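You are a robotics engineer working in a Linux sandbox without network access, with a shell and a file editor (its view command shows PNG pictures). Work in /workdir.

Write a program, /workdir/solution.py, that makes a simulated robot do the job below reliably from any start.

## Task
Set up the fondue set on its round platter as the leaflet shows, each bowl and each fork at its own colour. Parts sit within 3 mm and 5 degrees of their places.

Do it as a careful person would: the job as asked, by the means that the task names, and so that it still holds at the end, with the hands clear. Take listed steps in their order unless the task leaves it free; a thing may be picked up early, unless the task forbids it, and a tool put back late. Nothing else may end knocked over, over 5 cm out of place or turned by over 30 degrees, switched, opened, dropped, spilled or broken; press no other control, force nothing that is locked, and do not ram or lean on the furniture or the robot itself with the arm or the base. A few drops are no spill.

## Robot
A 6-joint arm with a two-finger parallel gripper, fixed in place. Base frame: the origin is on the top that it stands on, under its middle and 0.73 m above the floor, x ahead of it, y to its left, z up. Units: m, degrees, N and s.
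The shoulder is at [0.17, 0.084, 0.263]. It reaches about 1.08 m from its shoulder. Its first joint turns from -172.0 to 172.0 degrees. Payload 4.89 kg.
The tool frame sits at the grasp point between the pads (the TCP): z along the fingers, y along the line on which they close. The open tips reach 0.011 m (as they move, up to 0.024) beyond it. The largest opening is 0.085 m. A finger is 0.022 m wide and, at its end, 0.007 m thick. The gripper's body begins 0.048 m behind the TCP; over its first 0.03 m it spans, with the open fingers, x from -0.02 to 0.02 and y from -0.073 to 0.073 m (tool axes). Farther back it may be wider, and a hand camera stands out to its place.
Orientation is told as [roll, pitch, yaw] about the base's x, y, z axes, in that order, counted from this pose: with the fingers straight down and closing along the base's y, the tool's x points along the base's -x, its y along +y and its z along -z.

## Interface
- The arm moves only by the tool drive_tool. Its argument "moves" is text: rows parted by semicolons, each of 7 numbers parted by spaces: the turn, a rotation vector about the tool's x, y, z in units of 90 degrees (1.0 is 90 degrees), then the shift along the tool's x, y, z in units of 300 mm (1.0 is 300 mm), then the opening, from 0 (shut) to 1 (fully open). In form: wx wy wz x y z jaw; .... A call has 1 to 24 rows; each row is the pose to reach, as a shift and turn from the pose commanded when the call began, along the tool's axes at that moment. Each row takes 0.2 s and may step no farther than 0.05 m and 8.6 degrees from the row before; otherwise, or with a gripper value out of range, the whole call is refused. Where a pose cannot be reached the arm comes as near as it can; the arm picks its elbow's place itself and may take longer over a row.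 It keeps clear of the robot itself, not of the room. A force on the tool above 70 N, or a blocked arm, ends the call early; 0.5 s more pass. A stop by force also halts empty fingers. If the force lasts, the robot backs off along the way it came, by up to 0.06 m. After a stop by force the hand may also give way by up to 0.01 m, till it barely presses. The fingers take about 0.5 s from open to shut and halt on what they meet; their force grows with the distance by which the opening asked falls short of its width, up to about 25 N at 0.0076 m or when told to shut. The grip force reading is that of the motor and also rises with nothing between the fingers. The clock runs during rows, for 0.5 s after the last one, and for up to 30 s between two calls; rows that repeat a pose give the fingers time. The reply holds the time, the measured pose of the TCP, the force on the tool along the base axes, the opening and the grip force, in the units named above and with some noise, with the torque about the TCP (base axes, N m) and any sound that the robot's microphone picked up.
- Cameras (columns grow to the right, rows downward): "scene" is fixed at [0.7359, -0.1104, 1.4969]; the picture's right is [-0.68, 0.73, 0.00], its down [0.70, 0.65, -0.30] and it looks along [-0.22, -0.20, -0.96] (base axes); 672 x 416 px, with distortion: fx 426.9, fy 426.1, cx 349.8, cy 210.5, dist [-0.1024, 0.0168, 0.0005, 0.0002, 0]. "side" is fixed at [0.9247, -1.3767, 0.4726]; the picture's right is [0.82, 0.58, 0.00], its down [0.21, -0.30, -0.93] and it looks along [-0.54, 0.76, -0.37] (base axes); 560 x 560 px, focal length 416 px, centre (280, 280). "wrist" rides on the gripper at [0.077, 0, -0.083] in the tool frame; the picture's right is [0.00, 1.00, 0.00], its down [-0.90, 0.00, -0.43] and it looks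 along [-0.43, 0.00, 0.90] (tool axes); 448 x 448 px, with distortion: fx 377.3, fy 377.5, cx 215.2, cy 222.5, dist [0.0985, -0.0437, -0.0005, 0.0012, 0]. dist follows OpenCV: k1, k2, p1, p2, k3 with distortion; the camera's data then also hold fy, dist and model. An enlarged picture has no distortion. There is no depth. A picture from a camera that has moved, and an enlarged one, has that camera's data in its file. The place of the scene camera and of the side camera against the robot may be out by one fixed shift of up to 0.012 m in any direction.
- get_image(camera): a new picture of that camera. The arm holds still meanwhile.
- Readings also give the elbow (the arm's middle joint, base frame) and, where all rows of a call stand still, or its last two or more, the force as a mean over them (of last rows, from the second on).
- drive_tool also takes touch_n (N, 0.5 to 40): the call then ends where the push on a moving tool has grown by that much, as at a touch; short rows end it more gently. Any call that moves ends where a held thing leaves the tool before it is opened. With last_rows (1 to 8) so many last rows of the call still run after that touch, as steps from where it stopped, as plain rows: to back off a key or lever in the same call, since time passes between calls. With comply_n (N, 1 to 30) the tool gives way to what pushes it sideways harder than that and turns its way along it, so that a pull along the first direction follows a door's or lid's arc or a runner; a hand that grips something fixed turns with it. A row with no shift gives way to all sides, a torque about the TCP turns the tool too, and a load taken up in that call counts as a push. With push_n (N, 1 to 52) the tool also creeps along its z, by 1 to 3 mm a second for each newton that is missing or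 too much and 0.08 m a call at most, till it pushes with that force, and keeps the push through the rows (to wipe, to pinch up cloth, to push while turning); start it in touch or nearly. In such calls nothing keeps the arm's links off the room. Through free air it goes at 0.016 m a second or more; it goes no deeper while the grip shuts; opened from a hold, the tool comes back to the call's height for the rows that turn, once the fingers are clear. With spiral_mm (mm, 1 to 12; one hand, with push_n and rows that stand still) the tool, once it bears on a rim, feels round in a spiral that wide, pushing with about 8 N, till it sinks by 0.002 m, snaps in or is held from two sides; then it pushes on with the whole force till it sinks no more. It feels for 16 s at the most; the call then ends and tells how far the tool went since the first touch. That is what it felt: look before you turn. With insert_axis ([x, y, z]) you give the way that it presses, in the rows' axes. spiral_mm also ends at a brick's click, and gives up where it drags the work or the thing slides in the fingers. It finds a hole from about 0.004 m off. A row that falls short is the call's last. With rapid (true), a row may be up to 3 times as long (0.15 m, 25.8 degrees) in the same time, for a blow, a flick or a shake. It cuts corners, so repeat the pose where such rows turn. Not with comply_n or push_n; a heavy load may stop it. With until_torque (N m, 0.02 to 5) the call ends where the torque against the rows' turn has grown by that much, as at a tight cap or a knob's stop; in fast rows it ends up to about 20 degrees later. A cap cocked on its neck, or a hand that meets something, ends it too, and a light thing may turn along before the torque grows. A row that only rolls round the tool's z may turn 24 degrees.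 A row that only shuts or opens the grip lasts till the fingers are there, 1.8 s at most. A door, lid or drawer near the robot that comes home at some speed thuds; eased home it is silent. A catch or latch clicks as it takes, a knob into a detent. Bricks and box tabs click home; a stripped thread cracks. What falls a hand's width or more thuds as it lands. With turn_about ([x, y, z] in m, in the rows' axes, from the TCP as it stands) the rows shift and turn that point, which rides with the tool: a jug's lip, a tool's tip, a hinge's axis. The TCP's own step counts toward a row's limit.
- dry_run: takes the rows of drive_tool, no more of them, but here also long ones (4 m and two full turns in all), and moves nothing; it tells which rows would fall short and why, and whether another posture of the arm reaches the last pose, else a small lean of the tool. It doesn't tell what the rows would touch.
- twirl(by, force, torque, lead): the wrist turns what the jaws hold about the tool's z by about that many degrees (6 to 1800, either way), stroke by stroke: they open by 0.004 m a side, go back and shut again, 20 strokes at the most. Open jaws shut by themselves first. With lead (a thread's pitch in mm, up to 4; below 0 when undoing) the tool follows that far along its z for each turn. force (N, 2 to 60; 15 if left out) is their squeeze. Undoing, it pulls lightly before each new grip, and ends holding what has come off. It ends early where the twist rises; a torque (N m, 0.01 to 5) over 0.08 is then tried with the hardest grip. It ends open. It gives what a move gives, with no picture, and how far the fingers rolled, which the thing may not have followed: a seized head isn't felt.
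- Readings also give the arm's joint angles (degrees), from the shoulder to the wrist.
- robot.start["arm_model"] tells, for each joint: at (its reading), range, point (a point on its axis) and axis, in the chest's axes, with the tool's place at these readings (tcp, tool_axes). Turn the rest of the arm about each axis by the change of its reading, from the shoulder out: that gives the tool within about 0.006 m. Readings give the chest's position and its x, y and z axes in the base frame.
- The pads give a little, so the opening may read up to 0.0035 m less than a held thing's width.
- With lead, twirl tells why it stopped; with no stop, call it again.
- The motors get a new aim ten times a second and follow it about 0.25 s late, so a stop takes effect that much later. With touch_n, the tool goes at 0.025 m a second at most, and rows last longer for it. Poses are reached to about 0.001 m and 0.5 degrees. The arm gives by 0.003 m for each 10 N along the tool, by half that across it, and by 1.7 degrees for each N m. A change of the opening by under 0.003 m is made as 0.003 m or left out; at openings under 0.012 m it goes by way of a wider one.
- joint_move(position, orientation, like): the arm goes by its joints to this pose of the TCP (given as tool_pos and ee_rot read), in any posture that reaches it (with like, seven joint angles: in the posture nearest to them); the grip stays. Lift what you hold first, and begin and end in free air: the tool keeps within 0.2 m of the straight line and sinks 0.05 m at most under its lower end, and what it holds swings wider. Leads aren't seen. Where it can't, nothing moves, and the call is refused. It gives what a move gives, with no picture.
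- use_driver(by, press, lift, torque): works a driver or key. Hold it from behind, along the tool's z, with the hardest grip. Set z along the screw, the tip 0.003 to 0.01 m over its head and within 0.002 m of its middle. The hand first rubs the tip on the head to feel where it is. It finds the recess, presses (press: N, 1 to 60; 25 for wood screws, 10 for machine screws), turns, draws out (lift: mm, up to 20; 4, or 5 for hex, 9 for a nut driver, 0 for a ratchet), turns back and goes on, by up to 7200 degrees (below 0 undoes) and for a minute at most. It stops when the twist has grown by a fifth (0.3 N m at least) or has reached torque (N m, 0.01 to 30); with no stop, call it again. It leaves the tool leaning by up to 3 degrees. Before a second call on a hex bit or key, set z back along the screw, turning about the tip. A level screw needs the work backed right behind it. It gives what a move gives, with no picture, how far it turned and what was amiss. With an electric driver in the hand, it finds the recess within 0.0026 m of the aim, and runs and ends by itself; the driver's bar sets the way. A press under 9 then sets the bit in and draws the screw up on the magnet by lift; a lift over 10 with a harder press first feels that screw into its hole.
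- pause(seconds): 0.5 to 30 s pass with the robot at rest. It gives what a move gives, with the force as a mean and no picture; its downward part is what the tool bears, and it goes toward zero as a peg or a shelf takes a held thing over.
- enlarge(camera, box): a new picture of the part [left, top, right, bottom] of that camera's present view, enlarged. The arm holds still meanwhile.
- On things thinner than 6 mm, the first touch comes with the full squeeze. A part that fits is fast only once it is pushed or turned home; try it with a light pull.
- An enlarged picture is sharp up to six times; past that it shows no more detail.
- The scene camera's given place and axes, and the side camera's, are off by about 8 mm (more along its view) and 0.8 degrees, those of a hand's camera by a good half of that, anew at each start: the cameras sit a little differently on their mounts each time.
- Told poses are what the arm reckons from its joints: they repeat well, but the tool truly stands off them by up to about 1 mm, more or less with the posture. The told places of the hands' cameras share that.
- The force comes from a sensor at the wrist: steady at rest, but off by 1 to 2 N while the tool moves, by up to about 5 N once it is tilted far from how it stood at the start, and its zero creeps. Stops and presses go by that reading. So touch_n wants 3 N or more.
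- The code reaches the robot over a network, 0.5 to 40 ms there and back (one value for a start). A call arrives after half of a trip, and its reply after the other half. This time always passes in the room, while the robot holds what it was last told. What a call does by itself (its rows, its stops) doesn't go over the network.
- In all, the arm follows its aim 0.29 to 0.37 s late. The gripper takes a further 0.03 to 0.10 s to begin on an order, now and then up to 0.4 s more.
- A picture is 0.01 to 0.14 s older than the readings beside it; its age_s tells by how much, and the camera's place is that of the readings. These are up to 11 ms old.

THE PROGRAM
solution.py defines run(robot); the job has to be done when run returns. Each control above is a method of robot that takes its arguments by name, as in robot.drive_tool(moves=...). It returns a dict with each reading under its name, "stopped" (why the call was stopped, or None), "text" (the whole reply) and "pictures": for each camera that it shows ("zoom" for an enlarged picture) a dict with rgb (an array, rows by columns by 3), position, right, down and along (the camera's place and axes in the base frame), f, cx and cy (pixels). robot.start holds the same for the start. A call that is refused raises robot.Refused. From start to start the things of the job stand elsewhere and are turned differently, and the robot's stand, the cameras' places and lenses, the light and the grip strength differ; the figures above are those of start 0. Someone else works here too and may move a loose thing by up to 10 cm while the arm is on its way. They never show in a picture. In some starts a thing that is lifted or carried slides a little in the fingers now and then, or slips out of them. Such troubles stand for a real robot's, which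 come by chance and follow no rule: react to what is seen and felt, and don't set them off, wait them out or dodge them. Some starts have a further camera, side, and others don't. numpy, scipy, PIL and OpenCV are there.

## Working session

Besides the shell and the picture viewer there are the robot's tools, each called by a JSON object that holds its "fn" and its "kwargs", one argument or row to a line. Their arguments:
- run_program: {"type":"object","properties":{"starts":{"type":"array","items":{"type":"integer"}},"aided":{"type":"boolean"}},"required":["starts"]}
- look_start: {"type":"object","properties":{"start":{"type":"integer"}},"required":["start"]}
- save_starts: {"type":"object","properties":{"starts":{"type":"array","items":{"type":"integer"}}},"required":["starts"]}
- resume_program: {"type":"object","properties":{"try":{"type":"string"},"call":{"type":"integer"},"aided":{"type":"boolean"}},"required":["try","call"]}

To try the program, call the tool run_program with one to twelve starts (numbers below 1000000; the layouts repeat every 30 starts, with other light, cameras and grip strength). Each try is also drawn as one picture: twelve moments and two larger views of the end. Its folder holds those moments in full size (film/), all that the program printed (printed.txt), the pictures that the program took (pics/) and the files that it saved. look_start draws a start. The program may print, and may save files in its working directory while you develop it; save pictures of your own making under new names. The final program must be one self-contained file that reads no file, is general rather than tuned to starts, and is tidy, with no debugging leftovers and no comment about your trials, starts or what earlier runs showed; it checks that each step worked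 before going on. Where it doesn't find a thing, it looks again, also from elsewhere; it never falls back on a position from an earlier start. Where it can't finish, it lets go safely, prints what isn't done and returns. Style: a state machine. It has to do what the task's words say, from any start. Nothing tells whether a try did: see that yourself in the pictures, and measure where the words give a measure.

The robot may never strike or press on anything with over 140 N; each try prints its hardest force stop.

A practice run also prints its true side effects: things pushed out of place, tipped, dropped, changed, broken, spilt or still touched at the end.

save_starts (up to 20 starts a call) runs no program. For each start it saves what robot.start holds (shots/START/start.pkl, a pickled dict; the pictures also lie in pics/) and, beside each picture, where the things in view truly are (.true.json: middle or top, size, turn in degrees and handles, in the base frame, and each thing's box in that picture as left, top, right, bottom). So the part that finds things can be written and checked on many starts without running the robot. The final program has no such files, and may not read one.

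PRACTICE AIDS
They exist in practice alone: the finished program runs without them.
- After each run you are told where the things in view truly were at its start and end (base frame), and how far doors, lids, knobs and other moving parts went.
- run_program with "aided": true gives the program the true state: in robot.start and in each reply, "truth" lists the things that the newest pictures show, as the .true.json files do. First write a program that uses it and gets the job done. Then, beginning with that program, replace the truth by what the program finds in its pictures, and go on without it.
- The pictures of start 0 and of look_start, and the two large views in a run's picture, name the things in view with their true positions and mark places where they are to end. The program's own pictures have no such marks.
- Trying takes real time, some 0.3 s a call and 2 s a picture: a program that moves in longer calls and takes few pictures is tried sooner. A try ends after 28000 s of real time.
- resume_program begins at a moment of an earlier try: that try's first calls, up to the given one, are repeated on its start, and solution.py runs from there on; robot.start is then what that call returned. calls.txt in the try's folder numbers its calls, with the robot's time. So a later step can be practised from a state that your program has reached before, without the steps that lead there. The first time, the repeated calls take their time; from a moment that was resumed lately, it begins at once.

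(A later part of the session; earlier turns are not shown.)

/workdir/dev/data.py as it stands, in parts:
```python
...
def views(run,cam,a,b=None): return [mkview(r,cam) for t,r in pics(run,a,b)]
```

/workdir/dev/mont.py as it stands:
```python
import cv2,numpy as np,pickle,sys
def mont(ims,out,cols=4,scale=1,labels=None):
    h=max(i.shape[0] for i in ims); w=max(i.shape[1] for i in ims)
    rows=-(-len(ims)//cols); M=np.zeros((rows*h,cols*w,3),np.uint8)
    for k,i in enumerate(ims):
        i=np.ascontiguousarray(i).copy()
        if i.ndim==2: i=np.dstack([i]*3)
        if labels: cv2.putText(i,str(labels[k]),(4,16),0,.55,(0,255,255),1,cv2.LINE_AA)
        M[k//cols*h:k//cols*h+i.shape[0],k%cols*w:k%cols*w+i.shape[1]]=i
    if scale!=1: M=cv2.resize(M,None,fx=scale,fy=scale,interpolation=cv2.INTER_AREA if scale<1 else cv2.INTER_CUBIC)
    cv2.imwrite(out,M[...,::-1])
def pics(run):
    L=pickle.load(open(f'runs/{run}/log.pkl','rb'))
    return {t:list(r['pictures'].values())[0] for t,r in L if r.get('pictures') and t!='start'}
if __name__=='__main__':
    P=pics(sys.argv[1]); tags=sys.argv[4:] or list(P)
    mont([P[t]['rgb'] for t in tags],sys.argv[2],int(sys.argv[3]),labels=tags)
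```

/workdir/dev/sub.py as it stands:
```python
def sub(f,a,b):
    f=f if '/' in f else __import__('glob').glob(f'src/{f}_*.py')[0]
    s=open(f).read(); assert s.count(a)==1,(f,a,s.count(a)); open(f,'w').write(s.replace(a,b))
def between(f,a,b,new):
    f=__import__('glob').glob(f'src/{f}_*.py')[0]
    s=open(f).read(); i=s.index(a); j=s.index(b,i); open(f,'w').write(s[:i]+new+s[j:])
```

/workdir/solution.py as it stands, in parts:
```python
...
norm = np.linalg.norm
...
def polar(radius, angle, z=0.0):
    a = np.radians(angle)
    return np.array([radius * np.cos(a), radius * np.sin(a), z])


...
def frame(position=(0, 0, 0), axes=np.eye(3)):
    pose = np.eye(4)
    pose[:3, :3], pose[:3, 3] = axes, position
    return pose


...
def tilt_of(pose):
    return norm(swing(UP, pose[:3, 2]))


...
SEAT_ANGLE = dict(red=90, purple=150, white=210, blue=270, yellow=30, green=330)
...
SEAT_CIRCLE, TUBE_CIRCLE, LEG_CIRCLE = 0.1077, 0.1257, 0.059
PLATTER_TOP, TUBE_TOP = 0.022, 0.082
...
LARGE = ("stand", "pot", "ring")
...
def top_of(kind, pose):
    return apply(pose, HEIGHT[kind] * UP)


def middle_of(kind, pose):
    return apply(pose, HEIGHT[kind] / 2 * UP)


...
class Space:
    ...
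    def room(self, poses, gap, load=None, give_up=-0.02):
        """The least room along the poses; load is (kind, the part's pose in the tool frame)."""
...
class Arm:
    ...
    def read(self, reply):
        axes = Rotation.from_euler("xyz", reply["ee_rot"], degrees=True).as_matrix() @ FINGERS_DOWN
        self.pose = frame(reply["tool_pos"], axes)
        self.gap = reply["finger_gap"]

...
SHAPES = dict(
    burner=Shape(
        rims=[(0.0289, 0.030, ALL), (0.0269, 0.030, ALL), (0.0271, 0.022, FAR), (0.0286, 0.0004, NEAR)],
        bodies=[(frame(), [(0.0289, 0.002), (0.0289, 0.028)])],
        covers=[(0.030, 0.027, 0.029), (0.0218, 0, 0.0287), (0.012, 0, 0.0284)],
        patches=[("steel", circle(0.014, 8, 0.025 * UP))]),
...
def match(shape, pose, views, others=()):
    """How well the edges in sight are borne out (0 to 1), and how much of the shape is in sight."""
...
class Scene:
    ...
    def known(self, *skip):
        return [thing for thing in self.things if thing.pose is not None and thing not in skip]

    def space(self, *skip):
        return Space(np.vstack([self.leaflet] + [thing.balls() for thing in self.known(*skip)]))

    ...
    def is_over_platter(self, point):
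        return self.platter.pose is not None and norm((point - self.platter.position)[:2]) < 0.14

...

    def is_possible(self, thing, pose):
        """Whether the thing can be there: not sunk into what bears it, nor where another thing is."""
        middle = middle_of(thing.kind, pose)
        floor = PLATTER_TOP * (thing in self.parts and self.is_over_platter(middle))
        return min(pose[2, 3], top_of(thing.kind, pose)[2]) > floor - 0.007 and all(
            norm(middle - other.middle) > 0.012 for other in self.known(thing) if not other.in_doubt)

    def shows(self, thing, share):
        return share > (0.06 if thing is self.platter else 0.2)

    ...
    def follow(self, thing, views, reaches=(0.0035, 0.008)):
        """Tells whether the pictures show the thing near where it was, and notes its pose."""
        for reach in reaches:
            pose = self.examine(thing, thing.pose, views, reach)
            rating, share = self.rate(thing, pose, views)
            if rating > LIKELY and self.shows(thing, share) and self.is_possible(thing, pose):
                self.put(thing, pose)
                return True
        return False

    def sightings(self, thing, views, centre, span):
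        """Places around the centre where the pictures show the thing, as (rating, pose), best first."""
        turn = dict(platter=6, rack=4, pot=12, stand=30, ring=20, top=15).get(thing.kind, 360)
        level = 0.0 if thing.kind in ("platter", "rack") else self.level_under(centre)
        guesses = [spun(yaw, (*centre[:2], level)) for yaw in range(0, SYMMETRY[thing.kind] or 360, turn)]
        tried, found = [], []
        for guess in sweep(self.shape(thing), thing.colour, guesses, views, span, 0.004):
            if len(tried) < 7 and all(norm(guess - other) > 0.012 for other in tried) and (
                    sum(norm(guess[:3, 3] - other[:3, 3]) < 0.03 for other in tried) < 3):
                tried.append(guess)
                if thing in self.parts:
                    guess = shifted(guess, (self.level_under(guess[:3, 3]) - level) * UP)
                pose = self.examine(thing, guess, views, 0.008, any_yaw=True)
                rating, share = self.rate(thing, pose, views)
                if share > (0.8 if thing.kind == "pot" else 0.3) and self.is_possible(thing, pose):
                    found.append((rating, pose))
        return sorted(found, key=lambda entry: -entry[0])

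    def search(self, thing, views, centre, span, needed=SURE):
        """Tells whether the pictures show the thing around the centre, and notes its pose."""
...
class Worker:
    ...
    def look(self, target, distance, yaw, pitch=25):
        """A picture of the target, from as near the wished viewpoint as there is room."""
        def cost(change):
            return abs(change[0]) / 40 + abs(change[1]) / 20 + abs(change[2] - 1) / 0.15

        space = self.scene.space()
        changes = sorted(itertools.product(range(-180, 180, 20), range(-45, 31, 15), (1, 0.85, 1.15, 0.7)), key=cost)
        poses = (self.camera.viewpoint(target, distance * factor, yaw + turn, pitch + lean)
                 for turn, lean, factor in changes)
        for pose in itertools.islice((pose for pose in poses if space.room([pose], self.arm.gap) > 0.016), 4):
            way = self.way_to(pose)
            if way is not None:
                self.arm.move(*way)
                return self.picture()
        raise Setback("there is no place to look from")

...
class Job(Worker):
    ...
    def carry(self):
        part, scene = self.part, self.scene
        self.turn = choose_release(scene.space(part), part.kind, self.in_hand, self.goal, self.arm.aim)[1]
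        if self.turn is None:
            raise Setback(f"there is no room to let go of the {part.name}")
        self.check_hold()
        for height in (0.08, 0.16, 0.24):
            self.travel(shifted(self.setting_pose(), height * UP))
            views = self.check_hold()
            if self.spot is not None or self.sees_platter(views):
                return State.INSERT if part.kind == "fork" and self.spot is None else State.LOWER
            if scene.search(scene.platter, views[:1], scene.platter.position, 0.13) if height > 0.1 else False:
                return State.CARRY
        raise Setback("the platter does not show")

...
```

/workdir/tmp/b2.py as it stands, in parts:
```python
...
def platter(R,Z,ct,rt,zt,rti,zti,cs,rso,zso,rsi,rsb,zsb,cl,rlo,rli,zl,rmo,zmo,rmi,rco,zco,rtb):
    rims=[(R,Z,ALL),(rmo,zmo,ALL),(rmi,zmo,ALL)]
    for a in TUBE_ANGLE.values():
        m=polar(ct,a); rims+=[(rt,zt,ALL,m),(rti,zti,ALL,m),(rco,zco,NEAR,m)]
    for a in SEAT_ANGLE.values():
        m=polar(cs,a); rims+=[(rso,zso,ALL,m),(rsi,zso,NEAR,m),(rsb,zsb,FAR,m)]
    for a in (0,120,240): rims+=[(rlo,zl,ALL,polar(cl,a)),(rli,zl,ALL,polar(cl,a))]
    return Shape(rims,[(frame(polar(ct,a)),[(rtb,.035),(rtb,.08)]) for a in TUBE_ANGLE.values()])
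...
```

```bash
cd /workdir; cat src/e_shapes.py src/f_vision.py
```

```text
# ------------------------------------------------------------------ what the parts look like

ALL, NEAR, FAR = 0, 1, -1


class Shape:
    """The edges of a part, in its own frame.

    rims:    (radius, height, half that shows, frame if not the part's own) of circles
    bodies:  (frame, profile of (radius, height)) of turned bodies, which give outlines
    bulges:  (radius, height, roundness, steepest slope) of rounded bands, which give outlines too
    lines:   (corners, the way their face looks) of chains of straight edges
    covers:  (height, inner radius, outer radius) of discs that hide what lies behind them
    patches: (colour, or None for the part's own, points) of places that show a colour
    """

    def __init__(self, rims=(), bodies=(), bulges=(), lines=(), covers=(), patches=()):
        self.bulges, self.covers, self.patches = bulges, covers, patches
        rows = []
        for radius, height, half, *place in rims:
            place = place[0] if place else frame()
            out = circle(1.0, int(np.clip(radius / 0.0007, 14, 72)), start=0.1)
            rows.append(np.c_[apply(place, radius * out + height * UP), np.cross(UP, out) @ place[:3, :3].T,
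                              half * out @ place[:3, :3].T])
        for corners, facing in lines:
            for start, end in itertools.pairwise(np.array(corners, float)):
                points = np.linspace(start, end, int(norm(end - start) / 0.008) + 5)[1:-1]
                rows.append(np.c_[points, np.tile([*unit(end - start), *facing], (len(points), 1))])
        self.creases = np.vstack(rows)
        self.bodies = []
        for place, profile in bodies:
            steps = []
            for low, high in zip(np.array(profile), np.array(profile[1:])):
                count, slope = int(norm(high - low) / 0.005) + 1, unit(high - low)
                steps += [[*(low + (high - low) * (k + 0.5) / count), slope[1], -slope[0]] for k in range(count)]
            self.bodies.append((place, np.array(steps)))

    def edges(self, eye):
        """Points on the edges, their directions, and which of them show from the eye."""
        points, directions = [self.creases[:, :3]], [self.creases[:, 3:6]]
        shown = [((eye - points[0]) * self.creases[:, 6:]).sum(1) >= 0]
        for place, steps in self.bodies:
            seen_from = apply(inverse(place), eye)
            radius, height, outward, upward = steps.T
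            cosine = (radius * outward + (height - seen_from[2]) * upward) / (norm(seen_from[:2]) * outward + 1e-9)
            for sign in (1, -1):
                a = np.arctan2(seen_from[1], seen_from[0]) + sign * np.arccos(np.clip(cosine, -1, 1))
                point = np.c_[radius * np.cos(a), radius * np.sin(a), height]
                normal = np.c_[outward * np.cos(a), outward * np.sin(a), upward]
                points.append(apply(place, point))
                directions.append(np.cross(normal, point - seen_from) @ place[:3, :3].T)
                shown.append(abs(cosine) < 0.9)
        for radius, height, roundness, steepest in self.bulges:
            out = circle(1.0, 48)
            ahead, above = out @ eye - radius + roundness, eye[2] - height
            slope = np.arctan2(above, ahead) - np.arccos(np.minimum(roundness / np.hypot(above, ahead), 1))
            normal = np.cos(slope)[:, None] * out + np.sin(slope)[:, None] * UP
            points.append((radius - roundness) * out + height * UP + roundness * normal)
            directions.append(np.cross(normal, points[-1] - eye))
            shown.append(abs(slope) < np.radians(steepest))
        points, directions, shown = np.vstack(points), np.vstack(directions), np.concatenate(shown)
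        for height, inner, outer in self.covers:
            share = (height - points[:, 2]) / (eye[2] - points[:, 2] + 1e-9)
            passing = norm(points[:, :2] + share[:, None] * (eye[:2] - points[:, :2]), axis=1)
            shown &= ~((share > 1e-3) & (share < 1) & (passing > inner) & (passing < outer))
        return points, directions, shown


SEAT_RIMS = [(0.0261, 0.0263, ALL), (0.0245, 0.0263, NEAR), (0.0239, 0.0235, FAR)]


@functools.cache
def platter_shape(free_seats=(), free_middle=False):
    rims, bodies = [(0.1452, 0.0195, ALL)], []
    for angle in TUBE_ANGLE.values():
        tube = frame(polar(TUBE_CIRCLE, angle))
        rims += [(0.0072, 0.0815, ALL, tube), (0.0039, 0.0810, ALL, tube), (0.0105, PLATTER_TOP, NEAR, tube)]
        bodies.append((tube, [(0.007, 0.035), (0.007, 0.080)]))
    for colour in free_seats:
        rims += [(*rim, frame(polar(SEAT_CIRCLE, SEAT_ANGLE[colour]))) for rim in SEAT_RIMS]
    if free_middle:
        rims += [(0.0328, 0.0297, ALL), (0.0305, 0.0297, ALL)]
        rims += [(r, 0.0335, ALL, frame(polar(LEG_CIRCLE, a))) for r in (0.0082, 0.0056) for a in LEG_ANGLES]
    patches = [(colour, circle(0.010, 4, polar(SEAT_CIRCLE, angle, 0.026))) for colour, angle in SEAT_ANGLE.items()]
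    return Shape(rims, bodies, patches=patches)


def rectangle(back, front, right, left, height):
    return [(x, y, height) for x, y in ((back, right), (front, right), (front, left), (back, left), (back, right))]


POT_HANDLE = frame([0.066, 0, 0.0565], rotation([0, 90, 0]))
TINE = [(0, 0.023), (0.0012, 0.023), (0.0012, 0.004), (0.0023, 0), (0.0034, 0.004), (0.0034, 0.0285), (0.0018, 0.0357)]
SHAPES = dict(
    seat=Shape(SEAT_RIMS),
    burner=Shape(
        rims=[(0.0289, 0.030, ALL), (0.0269, 0.030, ALL), (0.0271, 0.022, FAR), (0.0286, 0.0004, NEAR)],
        bodies=[(frame(), [(0.0289, 0.002), (0.0289, 0.028)])],
        covers=[(0.030, 0.027, 0.029), (0.0218, 0, 0.0287), (0.012, 0, 0.0284)],
        patches=[("steel", circle(0.014, 8, 0.025 * UP))]),
    top=Shape(
        rims=[(0.0300, 0.0083, ALL), (0.0150, 0.023, ALL), (0.0130, 0.023, ALL), (0.0156, 0.0106, NEAR)]
        + [(0.0024, 0.0100, ALL, frame(polar(0.0225, a))) for a in range(0, 360, 45)],
        covers=[(0.023, 0, 0.0152), (0.016, 0, 0.015)],
        patches=[("brass", circle(0.022, 8, 0.009 * UP, np.pi / 8))]),
    bowl=Shape(
        rims=[(0.0286, 0.0354, ALL), (0.0260, 0.0351, ALL)],
        bodies=[(frame(), [(0.0289, 0.018), (0.0289, 0.034)])],
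        bulges=[(0.0291, 0.017, 0.020, 50)],
        covers=[(0.034, 0, 0.0284), (0.020, 0, 0.0284)],
        patches=[(None, circle(0.017, 8, 0.026 * UP))]),
    stand=Shape(
        rims=[(0.0655, 0.088, ALL), (0.0537, 0.088, ALL), (0.0657, 0.0782, NEAR), (0.0520, 0.0785, FAR)],
        bodies=[(frame(polar(LEG_CIRCLE, a)), [(0.0036, 0.012), (0.0036, 0.078)]) for a in LEG_ANGLES],
        covers=[(0.0879, 0.0535, 0.0658), (0.0791, 0.0525, 0.0655)],
        patches=[("iron", circle(0.060, 12, 0.088 * UP))]),
    pot=Shape(
        rims=[(0.0623, 0.085, ALL), (0.0595, 0.085, ALL), (0.0109, 0.1022, ALL, POT_HANDLE)],
        bodies=[(POT_HANDLE, [(0.0069, 0.006), (0.0069, 0.018)]),
                (POT_HANDLE, [(0.0101, 0.024), (0.0115, 0.058), (0.0109, 0.098)])],
        bulges=[(0.070, 0.045, 0.072, 45)],
        covers=[(0.0849, 0, 0.061)],
        patches=[("steel", circle(0.040, 8, 0.083 * UP))]),
    ring=Shape(
        rims=[(0.0641, 0.008, ALL), (0.0273, 0.028, ALL), (0.0289, 0.0165, NEAR), (0.0277, 0.0147, FAR)]
        + [(0.0034, 0, ALL, spun(a) @ frame([0.043, 0, 0.0123], rotation([0, 14, 0]))) for a in range(0, 360, 60)],
        covers=[(height, 0.0272, 0.0282) for height in (0.028, 0.025, 0.022, 0.019)],
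        patches=[("steel", circle(0.052, 12, 0.011 * UP, np.pi / 12))]),
    fork=Shape(
        rims=[(0.0061, 0.2284, ALL), (0.0060, 0.2057, NEAR)],
        bodies=[(frame(), [(0.0017, 0.040), (0.0017, 0.135)]),
                (frame(), [(0.0050, 0.147), (0.0059, 0.180), (0.0060, 0.226)])],
        lines=[([(side * x, face * 0.0008, z) for x, z in TINE], (0, face, 0)) for side in (1, -1) for face in (1, -1)],
        covers=[(0.2283, 0, 0.0056), (0.18, 0, 0.0055), (0.146, 0, 0.004)],
        patches=[(None, np.outer([0.212, 0.217, 0.222, 0.226], UP))]),
    rack=Shape(
        lines=[(rectangle(-0.017, 0.017, -0.132, 0.132, RACK_TOP), UP), (rectangle(*TRAY, TRAY_TOP)[:4], UP),
               (rectangle(*TRAY, TRAY_TOP)[3:], (-1, 0, 0.3))]
        + [([(x, -0.132, TRAY_TOP), (x, 0.132, TRAY_TOP)], (x, 0, 0)) for x in (-0.017, 0.017)]
        + [([(x, y - 0.004, RACK_TOP), (x, y + 0.004, RACK_TOP)], UP) for x in (-0.002, 0.002) for y in SLOTS],
        patches=[("wood", np.array([[0.009, y, RACK_TOP] for y in SLOTS]))]),
)


# ------------------------------------------------------------------ pictures and fitting shapes to them

# Ranges of hue (degrees), saturation and brightness.
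COLOURS = dict(red=(-22, 11, 0.4, 1, 0.04, 2), yellow=(39, 68, 0.48, 1, 0.04, 2), green=(80, 170, 0.22, 1, 0.04, 2),
               blue=(195, 245, 0.28, 1, 0.04, 2), purple=(252, 320, 0.25, 1, 0.04, 2), white=(0, 360, 0, 0.22, 0.18, 2),
               brass=(33, 62, 0.3, 1, 0.04, 2), iron=(0, 360, 0, 0.25, 0, 0.55), steel=(0, 360, 0, 0.27, 0, 2),
               wood=(5, 28, 0.3, 1, 0.04, 2), paper=(0, 360, 0, 0.17, 0.4, 2), table=(20, 52, 0.17, 0.55, 0.22, 2))
EDGE_CONTRAST = 5.0


def told_pose(picture):
    u, _, v = np.linalg.svd(np.array([picture["right"], picture["down"], picture["along"]]).T)
    return frame(picture["position"], u @ v)


class Camera:
    """The wrist camera: its told place on the tool, that place's error, and the gains that undo its colour cast."""

    def __init__(self, mount):
        self.mount, self.error, self.balance = mount, np.zeros(6), np.ones(3)

    def viewpoint(self, target, distance, yaw, pitch):
        """The tool pose from which the target is in the middle of the picture."""
        pose = hand_pose((0, 0, 0), yaw, pitch)
        return shifted(pose, target - apply(pose @ self.mount, distance * UP))


class View:
    """One undistorted picture of the wrist camera, with the fingers masked out."""

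    def __init__(self, picture, gap, camera):
        self.camera, self.told = camera, told_pose(picture)
        self.tool = self.told @ inverse(camera.mount)
        f, cx, cy = picture["f"], picture["cx"] - 0.5, picture["cy"] - 0.5
        self.matrix = np.array([[f, 0, cx], [0, picture.get("fy", f), cy], [0, 0, 1]])
        self.rgb = np.ascontiguousarray(picture["rgb"])
        self.free = np.full(self.rgb.shape[:2], 255, np.uint8)
        if "dist" in picture:
            maps = cv2.initUndistortRectifyMap(self.matrix, np.array(picture["dist"], float), None, self.matrix,
                                               self.rgb.shape[1::-1], cv2.CV_32FC1)
            self.rgb = cv2.remap(self.rgb, *maps, cv2.INTER_CUBIC, borderMode=cv2.BORDER_REPLICATE)
            self.free = cv2.remap(self.free, *maps, cv2.INTER_NEAREST)
        for low, high in zip(*(corners[:3] for corners in hand_boxes(gap))):
            for side in (1, -1):
                corners = np.array(list(itertools.product(*zip(low, high)))) * [1, side, 1]
                corners[:, 1] = side * np.maximum(side * corners[:, 1], gap / 2)
                pixels = self.project(apply(self.tool, corners))
                cv2.fillConvexPoly(self.free, cv2.convexHull(pixels.clip(-9000, 9000).astype(np.int32)), 0)
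        self.free = cv2.erode(self.free, np.ones((5, 5), np.uint8), borderValue=0)
        tones = cv2.GaussianBlur(16 * np.sqrt(self.rgb.astype(np.float32) + 4), (0, 0), 0.7)
        gx, gy = (cv2.Scharr(tones, -1, *order) / 32 for order in ((1, 0), (0, 1)))
        self.tensor = np.dstack([(gx * gx).sum(2), (gx * gy).sum(2), (gy * gy).sum(2)])
        self.maps = {}

    @property
    def pose(self):
        return self.told @ nudged(self.camera.error)

    def project(self, points):
        rays = apply(inverse(self.pose), points) @ self.matrix.T
        return rays[..., :2] / np.maximum(rays[..., 2:], 1e-3)

    def on_level(self, pixels, height):
        """Where the rays through the pixels meet a level plane."""
        rays = np.c_[pixels, np.ones(len(pixels))] @ np.linalg.inv(self.matrix).T @ self.pose[:3, :3].T
        return self.pose[:3, 3] + rays * ((height - self.pose[2, 3]) / np.minimum(rays[:, 2:], -1e-3))

    def scale(self, point):
        """Pixels to the metre at a point."""
        return self.matrix[0, 0] / norm(point - self.pose[:3, 3])

    @staticmethod
    def sample(image, pixels):
        flat = np.ascontiguousarray(pixels.reshape(len(pixels), -1, 2), np.float32)
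        return cv2.remap(image, flat, None, cv2.INTER_LINEAR).reshape(pixels.shape[:-1] + image.shape[2:])

    def sight(self, points, others=()):
        """The points' pixels, and which of them neither the fingers nor other things hide."""
        pixels, eye = self.project(points), self.pose[:3, 3]
        seen = self.sample(self.free, pixels) == 255
        middle = points.mean(0)
        size = norm(points - middle, axis=1).max()
        for kind, place in others:
            if seen.any() and line_distance(place[None, :3, 3], eye, middle)[0] < size + EXTENT[kind]:
                back = inverse(place)
                seen &= ~hidden(SOLIDS[kind], apply(back, eye), apply(back, points))
        return pixels, seen

    def edges(self, shape, pose, others=()):
        """The shape's edge points that are in sight, with their pixels and normals, and their share."""
        eye = self.pose[:3, 3]
        points, directions, shown = shape.edges(apply(inverse(pose), eye))
        points, directions = apply(pose, points[shown]), directions[shown] @ pose[:3, :3].T
        pixels, seen = self.sight(points, others)
        run = self.project(points + 1e-4 * directions / norm(directions, axis=1)[:, None]) - pixels
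        normals = run[:, ::-1] * [1, -1] / (norm(run, axis=1)[:, None] + 1e-12)
        return points[seen], pixels[seen], normals[seen], seen.mean()

    def across(self, pixels, normals, offsets):
        """Steepness across each edge at the offsets, and how clearly an edge runs that way there."""
        xx, xy, yy = np.moveaxis(self.sample(self.tensor, pixels[:, None] + offsets[:, None] * normals[:, None]), 2, 0)
        nx, ny = normals[:, :1], normals[:, 1:]
        power, total = np.maximum(xx * nx * nx + 2 * xy * nx * ny + yy * ny * ny, 0), xx + yy + 1e-6
        return np.sqrt(power), (power / total) ** 6 * total / (total + EDGE_CONTRAST ** 2)

    def colour(self, name):
        if name not in self.maps:
            balanced = (cv2.blur(self.rgb, (3, 3)) * self.camera.balance / 255).astype(np.float32)
            hue, saturation, value = cv2.split(cv2.cvtColor(balanced, cv2.COLOR_RGB2HSV))
            start, end, least, most, darkest, brightest = COLOURS[name]
            inside = ((hue - start) % 360 <= end - start) & (least <= saturation) & (saturation <= most)
            inside &= (darkest <= value) & (value <= brightest)
            self.maps[name] = np.where(self.free, 255 * inside, 90).astype(np.uint8)
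        return self.maps[name]

    def edge_map(self, sector, slack):
        """How clearly an edge faces one of twelve ways, within so many pixels of each pixel."""
        if (sector, slack) not in self.maps:
            xx, xy, yy = np.moveaxis(self.tensor, 2, 0)
            nx, ny, _ = polar(1, 15 * sector)
            total = xx + yy + 1e-6
            clear = ((xx * nx * nx + 2 * xy * nx * ny + yy * ny * ny) / total) ** 8 * total / (total + 2 * EDGE_CONTRAST ** 2)
            near = cv2.dilate(clear.astype(np.float32), np.ones((2 * slack + 1,) * 2))
            near = 0.7 * cv2.blur(near, (2 * slack + 1,) * 2) + 0.3 * near
            self.maps[sector, slack] = np.where(self.free, 255 * near, 80).astype(np.uint8)
        return self.maps[sector, slack]


def hidden(solids, eye, points):
    """Which points one of the cylinders hides from the eye."""
    blocked = np.zeros(len(points), bool)
    for start, end, radius in solids:
        length, axis = norm(end - start), unit(end - start)
        rays, offset = points - eye, eye - start
        rise = rays @ axis + 1e-12
        ends = np.sort([-(offset @ axis) / rise, (length - offset @ axis) / rise], 0).clip(0, 0.99)
        flat, base = rays - np.outer(rise, axis), offset - (offset @ axis) * axis
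        share = np.clip(-(flat @ base) / ((flat * flat).sum(1) + 1e-12), *ends)
        blocked |= (ends[1] > ends[0]) & (norm(base + share[:, None] * flat, axis=1) < radius + 0.001)
    return blocked


def match(shape, pose, views, others=()):
    """How well the edges in sight are borne out (0 to 1), and how much of the shape is in sight."""
    clear, share = [np.zeros(0)], 0.0
    for view in views:
        _, pixels, normals, seen = view.edges(shape, pose, others)
        share = max(share, seen)
        if len(pixels):
            slack = max(0.6, 0.0004 * view.scale(pose[:3, 3]))
            clear.append(view.across(pixels, normals, np.array([-slack, 0, slack]))[1].max(1))
    clear = np.concatenate(clear)
    return clear.sum() / (len(clear) + 3), share


def edge_gaps(view, shape, pose, reach, others):
    """Edge points, how far the picture's edges lie from them, their weights and their sensitivity."""
    points, pixels, normals, _ = view.edges(shape, pose, others)
    if not len(points):
        return np.zeros((0, 3)), np.zeros(0), np.zeros(0), np.zeros((0, 3))
    scale = view.scale(points.mean(0))
    width = max(reach * scale, 0.9)
    step = max(0.5, width / 6)
    offsets = step * np.arange(-np.ceil(2.2 * width / step), np.ceil(2.2 * width / step) + 1)
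    steep, clear = view.across(pixels, normals, offsets)
    window = np.exp(-0.5 * (offsets / width) ** 2)
    if reach > 0.001:
        pull = clear ** 2 * window
        gaps, weights = pull @ offsets / (pull.sum(1) + 1e-6), pull.max(1)
    else:
        peaks = (steep[:, 1:-1] >= steep[:, :-2]) & (steep[:, 1:-1] > steep[:, 2:])
        merit = peaks * (clear * np.sqrt(steep) * window)[:, 1:-1]
        row, best = np.arange(len(points)), merit.argmax(1) + 1
        before, at, after = steep[row, best - 1], steep[row, best], steep[row, best + 1]
        gaps = offsets[best] + step * np.clip(0.5 * (before - after) / np.minimum(before - 2 * at + after, -1e-6), -1, 1)
        weights = (merit.max(1) > 0) * clear[row, best] / (1 + (gaps / width) ** 2) ** 2
    local = apply(inverse(view.pose), points)
    slope = np.c_[normals, -(normals * local[:, :2]).sum(1) / local[:, 2]] * (view.matrix[0, 0] / local[:, 2:])
    return points, gaps, weights / (0.5 + 0.0008 * scale) ** 2, slope @ view.pose[:3, :3].T


def nudged(change):
    return frame(change[:3], rotation(np.degrees(change[3:])))


def fit(shape, pose, views, spread, reach=0.004, others=(), about=None, camera=None):
    """Moves the shape onto the pictures' edges.

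    spread tells how far it may be off: three shifts and three turns, in the frame about.
    With a camera, the camera's place on its mount is fitted too.
    """
    about = frame(pose[:3, 3]) if about is None else about
    pivot = about[:3, 3]
    basis = np.kron(np.eye(2), about[:3, :3]) * np.r_[spread[:3], np.radians(spread[3:])]
    mount = np.r_[[0.006] * 3, np.radians([0.6] * 3)] * (camera is not None)
    start, amount = shifted(pose, -pivot), np.zeros(12)
    if camera:
        amount[6:] = camera.error / mount
    stages = [r for r in (0.012, 0.008, 0.005, 0.0035, 0.0025, 0.0017, 0.0012) if r <= reach]
    for stage in sorted(stages * 2, reverse=True) + [0.001, 0.0007, 0.0005, 0.0005]:
        normal, side = np.eye(12), -amount
        for view in views:
            points, gaps, weights, slope = edge_gaps(view, shape, pose, stage, others)
            eye, arms = view.pose, points - pivot - basis[:3] @ amount[:6]
            rows = np.c_[np.c_[slope, np.cross(arms, slope)] @ basis,
                         -np.c_[slope @ eye[:3, :3], np.cross(points - eye[:3, 3], slope) @ eye[:3, :3]] * mount]
            normal += rows.T @ (rows * weights[:, None])
            side = side + rows.T @ (gaps * weights) * (1.6 if stage > 0.001 else 1.0)
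        amount += np.linalg.solve(normal, side)
        pose = shifted(nudged(basis @ amount[:6]) @ start, pivot)
        if camera:
            camera.error = mount * amount[6:]
    return pose


def colour_share(shape, own_colour, pose, views, others=()):
    """How many of the shape's patches in sight have their colour (0 to 1)."""
    shares = [0.5]
    for view in views:
        for colour, points in shape.patches:
            pixels, seen = view.sight(apply(pose, points), others)
            shares += list(view.sample(view.colour(colour or own_colour), pixels)[seen] / 255)
    return np.mean(shares)


def sweep(shape, own_colour, guesses, views, span, step):
    """Slides each guessed pose over a square of the table; returns the best places, best first."""
    count = 2 * int(span / step) + 1
    grid = np.array([[step, 0, -step * (count // 2)], [0, step, -step * (count // 2)], [0, 0, 0]])
    found = []
    for guess, view in itertools.product(guesses, views):
        eye = view.pose
        points, directions, shown = shape.edges(apply(inverse(guess), eye[:3, 3]))
        chosen = np.flatnonzero(shown)[::int(shown.sum() / 60) + 1]
        points, directions = apply(guess, points[chosen]), directions[chosen] @ guess[:3, :3].T
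        run = view.project(points + 1e-4 * directions) - view.project(points)
        sectors = np.round(np.degrees(np.arctan2(-run[:, 0], run[:, 1])) / 15).astype(int) % 12
        slack = int(np.clip(0.8 * step * view.scale(guess[:3, 3]), 1, 6))
        edges = [(view.edge_map(sector, slack), point) for sector, point in zip(sectors, points)]
        colours = [(view.colour(colour or own_colour), point) for colour, points in shape.patches
                   for point in apply(guess, points)]
        lens, score = view.matrix @ eye[:3, :3].T, 1.0
        for layers, floor in ((edges, 0.0), (colours, 0.3)):
            total = np.zeros((count, count), np.float32)
            for image, point in layers:
                total += cv2.warpPerspective(image, lens @ (grid + np.outer(point - eye[:3, 3], UP)), (count, count),
                                             borderValue=50, flags=cv2.INTER_NEAREST | cv2.WARP_INVERSE_MAP)
            score = score * (floor + (1 - floor) * total / (255 * len(layers)))
        for _ in range(4):
            row, column = np.unravel_index(score.argmax(), score.shape)
            found.append((score[row, column], shifted(guess, grid @ [column, row, 1])))
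            cv2.circle(score, (int(column), int(row)), int(0.02 / step), 0, -1)
    return [pose for _, pose in sorted(found, key=lambda entry: -entry[0])]
```

```bash
cd /workdir; cat dev/trace.py dev/resume.py dev/data.py dev/sub.py dev/build.py
```

```text
# ---- development tracing (not part of the final program)
import pickle,time,builtins,traceback
_f=open('trace.txt','w')
def print(*a): builtins.print(*a,file=_f,flush=True)
np.set_printoptions(suppress=True,linewidth=200)
NAMES={'burner':'spirit burner','top':'burner top','stand':'iron pot stand','pot':'fondue pot','ring':'splash ring','platter':'fondue platter'}
TH=dict(burner=.03,top=.023,bowl=.036,stand=.088,pot=.085,ring=.028,fork=.23,platter=.082)
def tname(t): return NAMES.get(t.kind) or (f'{t.colour} sauce bowl' if t.kind=='bowl' else f'{t.colour} fondue fork')
class Spy:
    def __init__(s,r): s.r=r; s.start=r.start; s.Refused=r.Refused; s.log=[]; s.truth={}; s.tag=''; s.n=0; s.job=None; s.t=0; s.states=[]
    def __getattr__(s,n):
        def f(**k):
            rep=getattr(s.r,n)(**k); s.n+=1; s.t=rep.get('time_s',s.t)
            for t in rep.get('truth',[]): s.truth[t['name']]=t
            if rep.get('pictures'): s.log.append((f'{s.n}_{s.tag}',dict(rep,tool=s.job.arm.pose,gap=s.job.arm.gap)))
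            if rep['stopped'] and 'as much as was asked' not in rep['stopped']: print('   STOP',s.n,rep['stopped'][:100],rep.get('force'),rep.get('tool_pos'),rep.get('finger_gap'))
            for k in rep:
                if 'heard' in k or 'leant' in k or 'out of reach' in k: print('   NOTE',s.n,k,str(rep[k])[:100])
            return rep
        return f
def terr(r,t):
    q=r.truth.get(tname(t))
    if q is None or t.pose is None: return ''
    sym=SYMMETRY[t.kind]
    return f"[vs truth {((apply(t.pose,[.05*(t.kind=='pot'),0,TH[t.kind]/2])-q['centre'])*1000).round(1)} y{wrap(yaw_of(t.pose)-q['yaw'],sym) if sym else 0:.1f} t{q['tilt']}]"
def snapshot(job):
    d={k:v for k,v in job.__dict__.items() if k not in('step','robot','arm','scene','camera','part','rack_views','platter_views')}
    return pickle.dumps(dict(job=d,things=[dict(t.__dict__) for t in job.scene.things],leaflet=job.scene.leaflet,camera=dict(job.camera.__dict__),part=job.part and job.part.name,aim=job.arm.aim,opening=job.arm.opening,nviews=(len(job.rack_views),len(job.platter_views))))
def restore(job,blob):
    d=pickle.loads(blob); job.__dict__.update(d['job']); job.scene.leaflet=d['leaflet']; job.camera.__dict__.update(d['camera']); job.arm.aim=d['aim']; job.arm.opening=d['opening']
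    for t,q in zip(job.scene.things,d['things']):
        t.__dict__.update(q)
        if t.name==d['part']: job.part=t
    v=job.picture(); job.rack_views=[v]*d['nviews'][0]; job.platter_views=[v]*d['nviews'][1]
RESUME=None
def run(robot):
    r=Spy(robot); job=r.job=Job(r); step=job.step
    def traced(state):
        r.tag=(job.part.name+'_' if job.part else '')+state.name; n0=r.n; c0=time.process_time(); r.states.append((r.n,state.name,snapshot(job)))
        nxt=step(state); p=job.part; s=''
        if p is not None and p.pose is not None and state.name not in('SURVEY',):
            s=f"{p.name} {(p.position*1000).round(1)} t{tilt_of(p.pose):.1f} gap {job.arm.gap*1000:.1f} {terr(r,p)}"
            if state.name in('LOWER','CHECK') and job.spot is None: s+=f" err {(job.errors(p)*[1000,1000,1,1]).round(1)} placed {p.placed}"
            if state.name in('APPROACH','CARRY'): l,y=lean_and_yaw(job.arm.aim); s+=f" lean {l[:2].round()} yaw {y:.0f}"
        if state.name in('SURVEY','CALIBRATE'): s='doubt: '+', '.join(t.name for t in job.scene.things if t.in_doubt)
        if state.name=='CALIBRATE': s+=f" cam {(job.camera.error[:3]*1000).round(1)} {np.degrees(job.camera.error[3:]).round(2)} leaflet {len(job.scene.leaflet)} {terr(r,job.scene.platter)}"
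        if 'RACK' in state.name and job.scene.rack.pose is not None: s=f"rack {(job.scene.rack.position*1000).round()} yaw {yaw_of(job.scene.rack.pose):.1f} pulled {job.pulled:.3f}"
        print(f"{n0:4d} {state.name:9s} cpu{time.process_time()-c0:4.1f} {s}")
        return nxt
    job.step=traced
    try:
        if RESUME:
            r.n=RESUME[0]; restore(job,RESUME[2]); state=State[RESUME[1]]
            while state is not State.DONE and r.n<RESUME[0]+RESUME[3]: state=job.step(state)
        else: job.run()
    except Exception: print(traceback.format_exc()); builtins.print(traceback.format_exc()[-600:])
    finally:
        pickle.dump(r.log,open('log.pkl','wb')); pickle.dump(r.states,open('states.pkl','wb'))
        builtins.print('undone:',[p.name for p in job.scene.parts if not p.placed],'setbacks',job.setbacks,'calls',r.n,'t',r.t)
"""resume.py RUN CALL [STATE] [maxcalls]: builds solution.py that goes on from the state that began after CALL calls"""
import sys,pickle,os
run,call=sys.argv[1],int(sys.argv[2])
c=[s for s in pickle.load(open(f'runs/{run}/states.pkl','rb')) if s[0]==call and (len(sys.argv)<4 or s[1]==sys.argv[3])][0]
os.system('python3 dev/build.py dev/trace.py')
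open('solution.py','a').write(f"RESUME={(*c,int(sys.argv[4]) if len(sys.argv)>4 else 9999)!r}\n"); print(c[:2])
import pickle,glob,sys,time
sys.path.insert(0,'dev')
for f in sorted(glob.glob('src/[a-g]_*.py')): exec(compile(open(f).read(),f,'exec'))
from mont import mont
np.set_printoptions(suppress=True,precision=2,linewidth=160)
NAMES={'burner':'spirit burner','top':'burner top','stand':'iron pot stand','pot':'fondue pot','ring':'splash ring','platter':'fondue platter'}
TH=dict(burner=.03,top=.023,bowl=.036,stand=.088,pot=.085,ring=.028,fork=.23,platter=.082)
RUNS=['014_start16']+[f'016_start{s}' for s in (31,32,35,38,39,44)]
def load(run): return [(t,r) for t,r in pickle.load(open(f'runs/{run}/log.pkl','rb')) if 'wrist' in r['pictures'] or ('zoom' in r['pictures'] and r['pictures']['zoom']['rgb'].shape[0]==448)]
def mkview(r,cam):
    p=list(r['pictures'].values())[0]
    if cam.mount is None: cam.mount=inverse(r['tool'])@told_pose(p)
    return View(p,r['gap'],cam)
def truth(r,name):
    kind=name.split()[-1]; n=NAMES.get(kind) or name.replace(' bowl',' sauce bowl').replace(' fork',' fondue fork')
    for q in r['truth']:
        if q['name']==n: return spun(q['yaw'],q['centre'])@frame([-.05*(kind=='pot'),0,-TH[kind]/2]),q['tilt']
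    return None,None
def draw(v,items,k=2,box=None):
    im=cv2.resize(v.rgb,None,fx=k,fy=k,interpolation=cv2.INTER_CUBIC)
    for shape,pose,*o in items:
        for u in (v.edges(shape,pose,*o)[1]+.5)*k-.5: cv2.circle(im,tuple(int(round(a*16)) for a in u),16,(0,255,255),-1,cv2.LINE_AA,4)
    return im
def loadcam(run):
    c=Camera(None); c.error=pickle.load(open('tmp/cams.pkl','rb'))[run]; return c
def scene_at(run,call,state=None):
    c=[s for s in pickle.load(open(f'runs/{run}/states.pkl','rb')) if s[0]<=call and state in(None,s[1])][-1]; d=pickle.loads(c[2])
    S=Scene(); S.leaflet=d['leaflet']; cam=Camera(None); cam.__dict__.update(d['camera'])
    for t,q in zip(S.things,d['things']): t.__dict__.update(q)
    return S,cam,{t.name:t for t in S.things},d
_L={}
def pics(run,a,b=None):
    if run not in _L: _L.clear(); _L[run]=pickle.load(open(f'runs/{run}/log.pkl','rb'))
    return [(t,r) for t,r in _L[run] if a<=int(t.split('_')[0])<=(b or a)]
def views(run,cam,a,b=None): return [mkview(r,cam) for t,r in pics(run,a,b)]
def sub(f,a,b):
    f=f if '/' in f else __import__('glob').glob(f'src/{f}_*.py')[0]
    s=open(f).read(); assert s.count(a)==1,(f,a,s.count(a)); open(f,'w').write(s.replace(a,b))
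def between(f,a,b,new):
    f=__import__('glob').glob(f'src/{f}_*.py')[0]
    s=open(f).read(); i=s.index(a); j=s.index(b,i); open(f,'w').write(s[:i]+new+s[j:])
import sys,glob
"""build.py [extra files...] : concatenates src/*.py (+ extra) into solution.py"""
args=sys.argv[1:]
src=sorted(glob.glob('src/*.py'))
if args and args[0].startswith('-'):
    src=[s for s in src if s[4] in args[0][1:]]; args=args[1:]
open('solution.py','w').write(''.join(open(f).read() for f in src+args))
```

```bash
cd /workdir; cat > tmp/e1.py <<'EOF'
exec(open('dev/sub.py').read())
between('g','    def is_possible','    def shows','''    def is_bare_seat(self, point, views):
        """Whether one of the platter's seats lies under the point, with nothing in it."""
        seats = [self.platter.pose @ frame(polar(SEAT_CIRCLE, angle)) for angle in SEAT_ANGLE.values()]
        return any(norm((seat[:3, 3] - point)[:2]) < 0.025 and match(SHAPES["seat"], seat, views)[0] > 0.7
                   for seat in seats)

    def is_possible(self, thing, pose, views):
        """Whether the thing can be there: not sunk into what bears it, nor mistaken for something else."""
        middle = middle_of(thing.kind, pose)
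        on_platter = thing in self.parts and self.is_over_platter(middle)
        if min(pose[2, 3], top_of(thing.kind, pose)[2]) < PLATTER_TOP * on_platter - 0.007:
            return False
        if on_platter and thing.kind in ("bowl", "burner") and tilt_of(pose) > 8 and self.is_bare_seat(middle, views):
            return False
        return all(norm(middle - other.middle) > 0.012 for other in self.known(thing)
                   if not other.in_doubt and (other.kind in LARGE) == (thing.kind in LARGE))

''')
sub('g','self.shows(thing, share) and self.is_possible(thing, pose):','self.shows(thing, share) and self.is_possible(thing, pose, views):')
sub('g','else 0.3) and self.is_possible(thing, pose):','else 0.3) and self.is_possible(thing, pose, views):')
sub('h','''        for pose in itertools.islice((pose for pose in poses if space.room([pose], self.arm.gap) > 0.016), 4):
''','''        poses = (pose for pose in poses if norm((pose - self.arm.aim)[:3, 3]) > 0.03)
        for pose in itertools.islice((pose for pose in poses if space.room([pose], self.arm.gap) > 0.016), 4):
''')
sub('h','"""A picture of the target, from as near the wished viewpoint as there is room."""','"""A picture of the target from a new place, as near the wished viewpoint as there is room."""')
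sub('h','''            if scene.search(scene.platter, views[:1], scene.platter.position, 0.13) if height > 0.1 else False:
''','''            if height > 0.1 and scene.search(scene.platter, views[:1], scene.platter.position, 0.13):
''')
EOF
python3 tmp/e1.py && python3 dev/build.py dev/trace.py && python3 -c "import ast;ast.parse(open('solution.py').read())"
```

```text
(no output)
```

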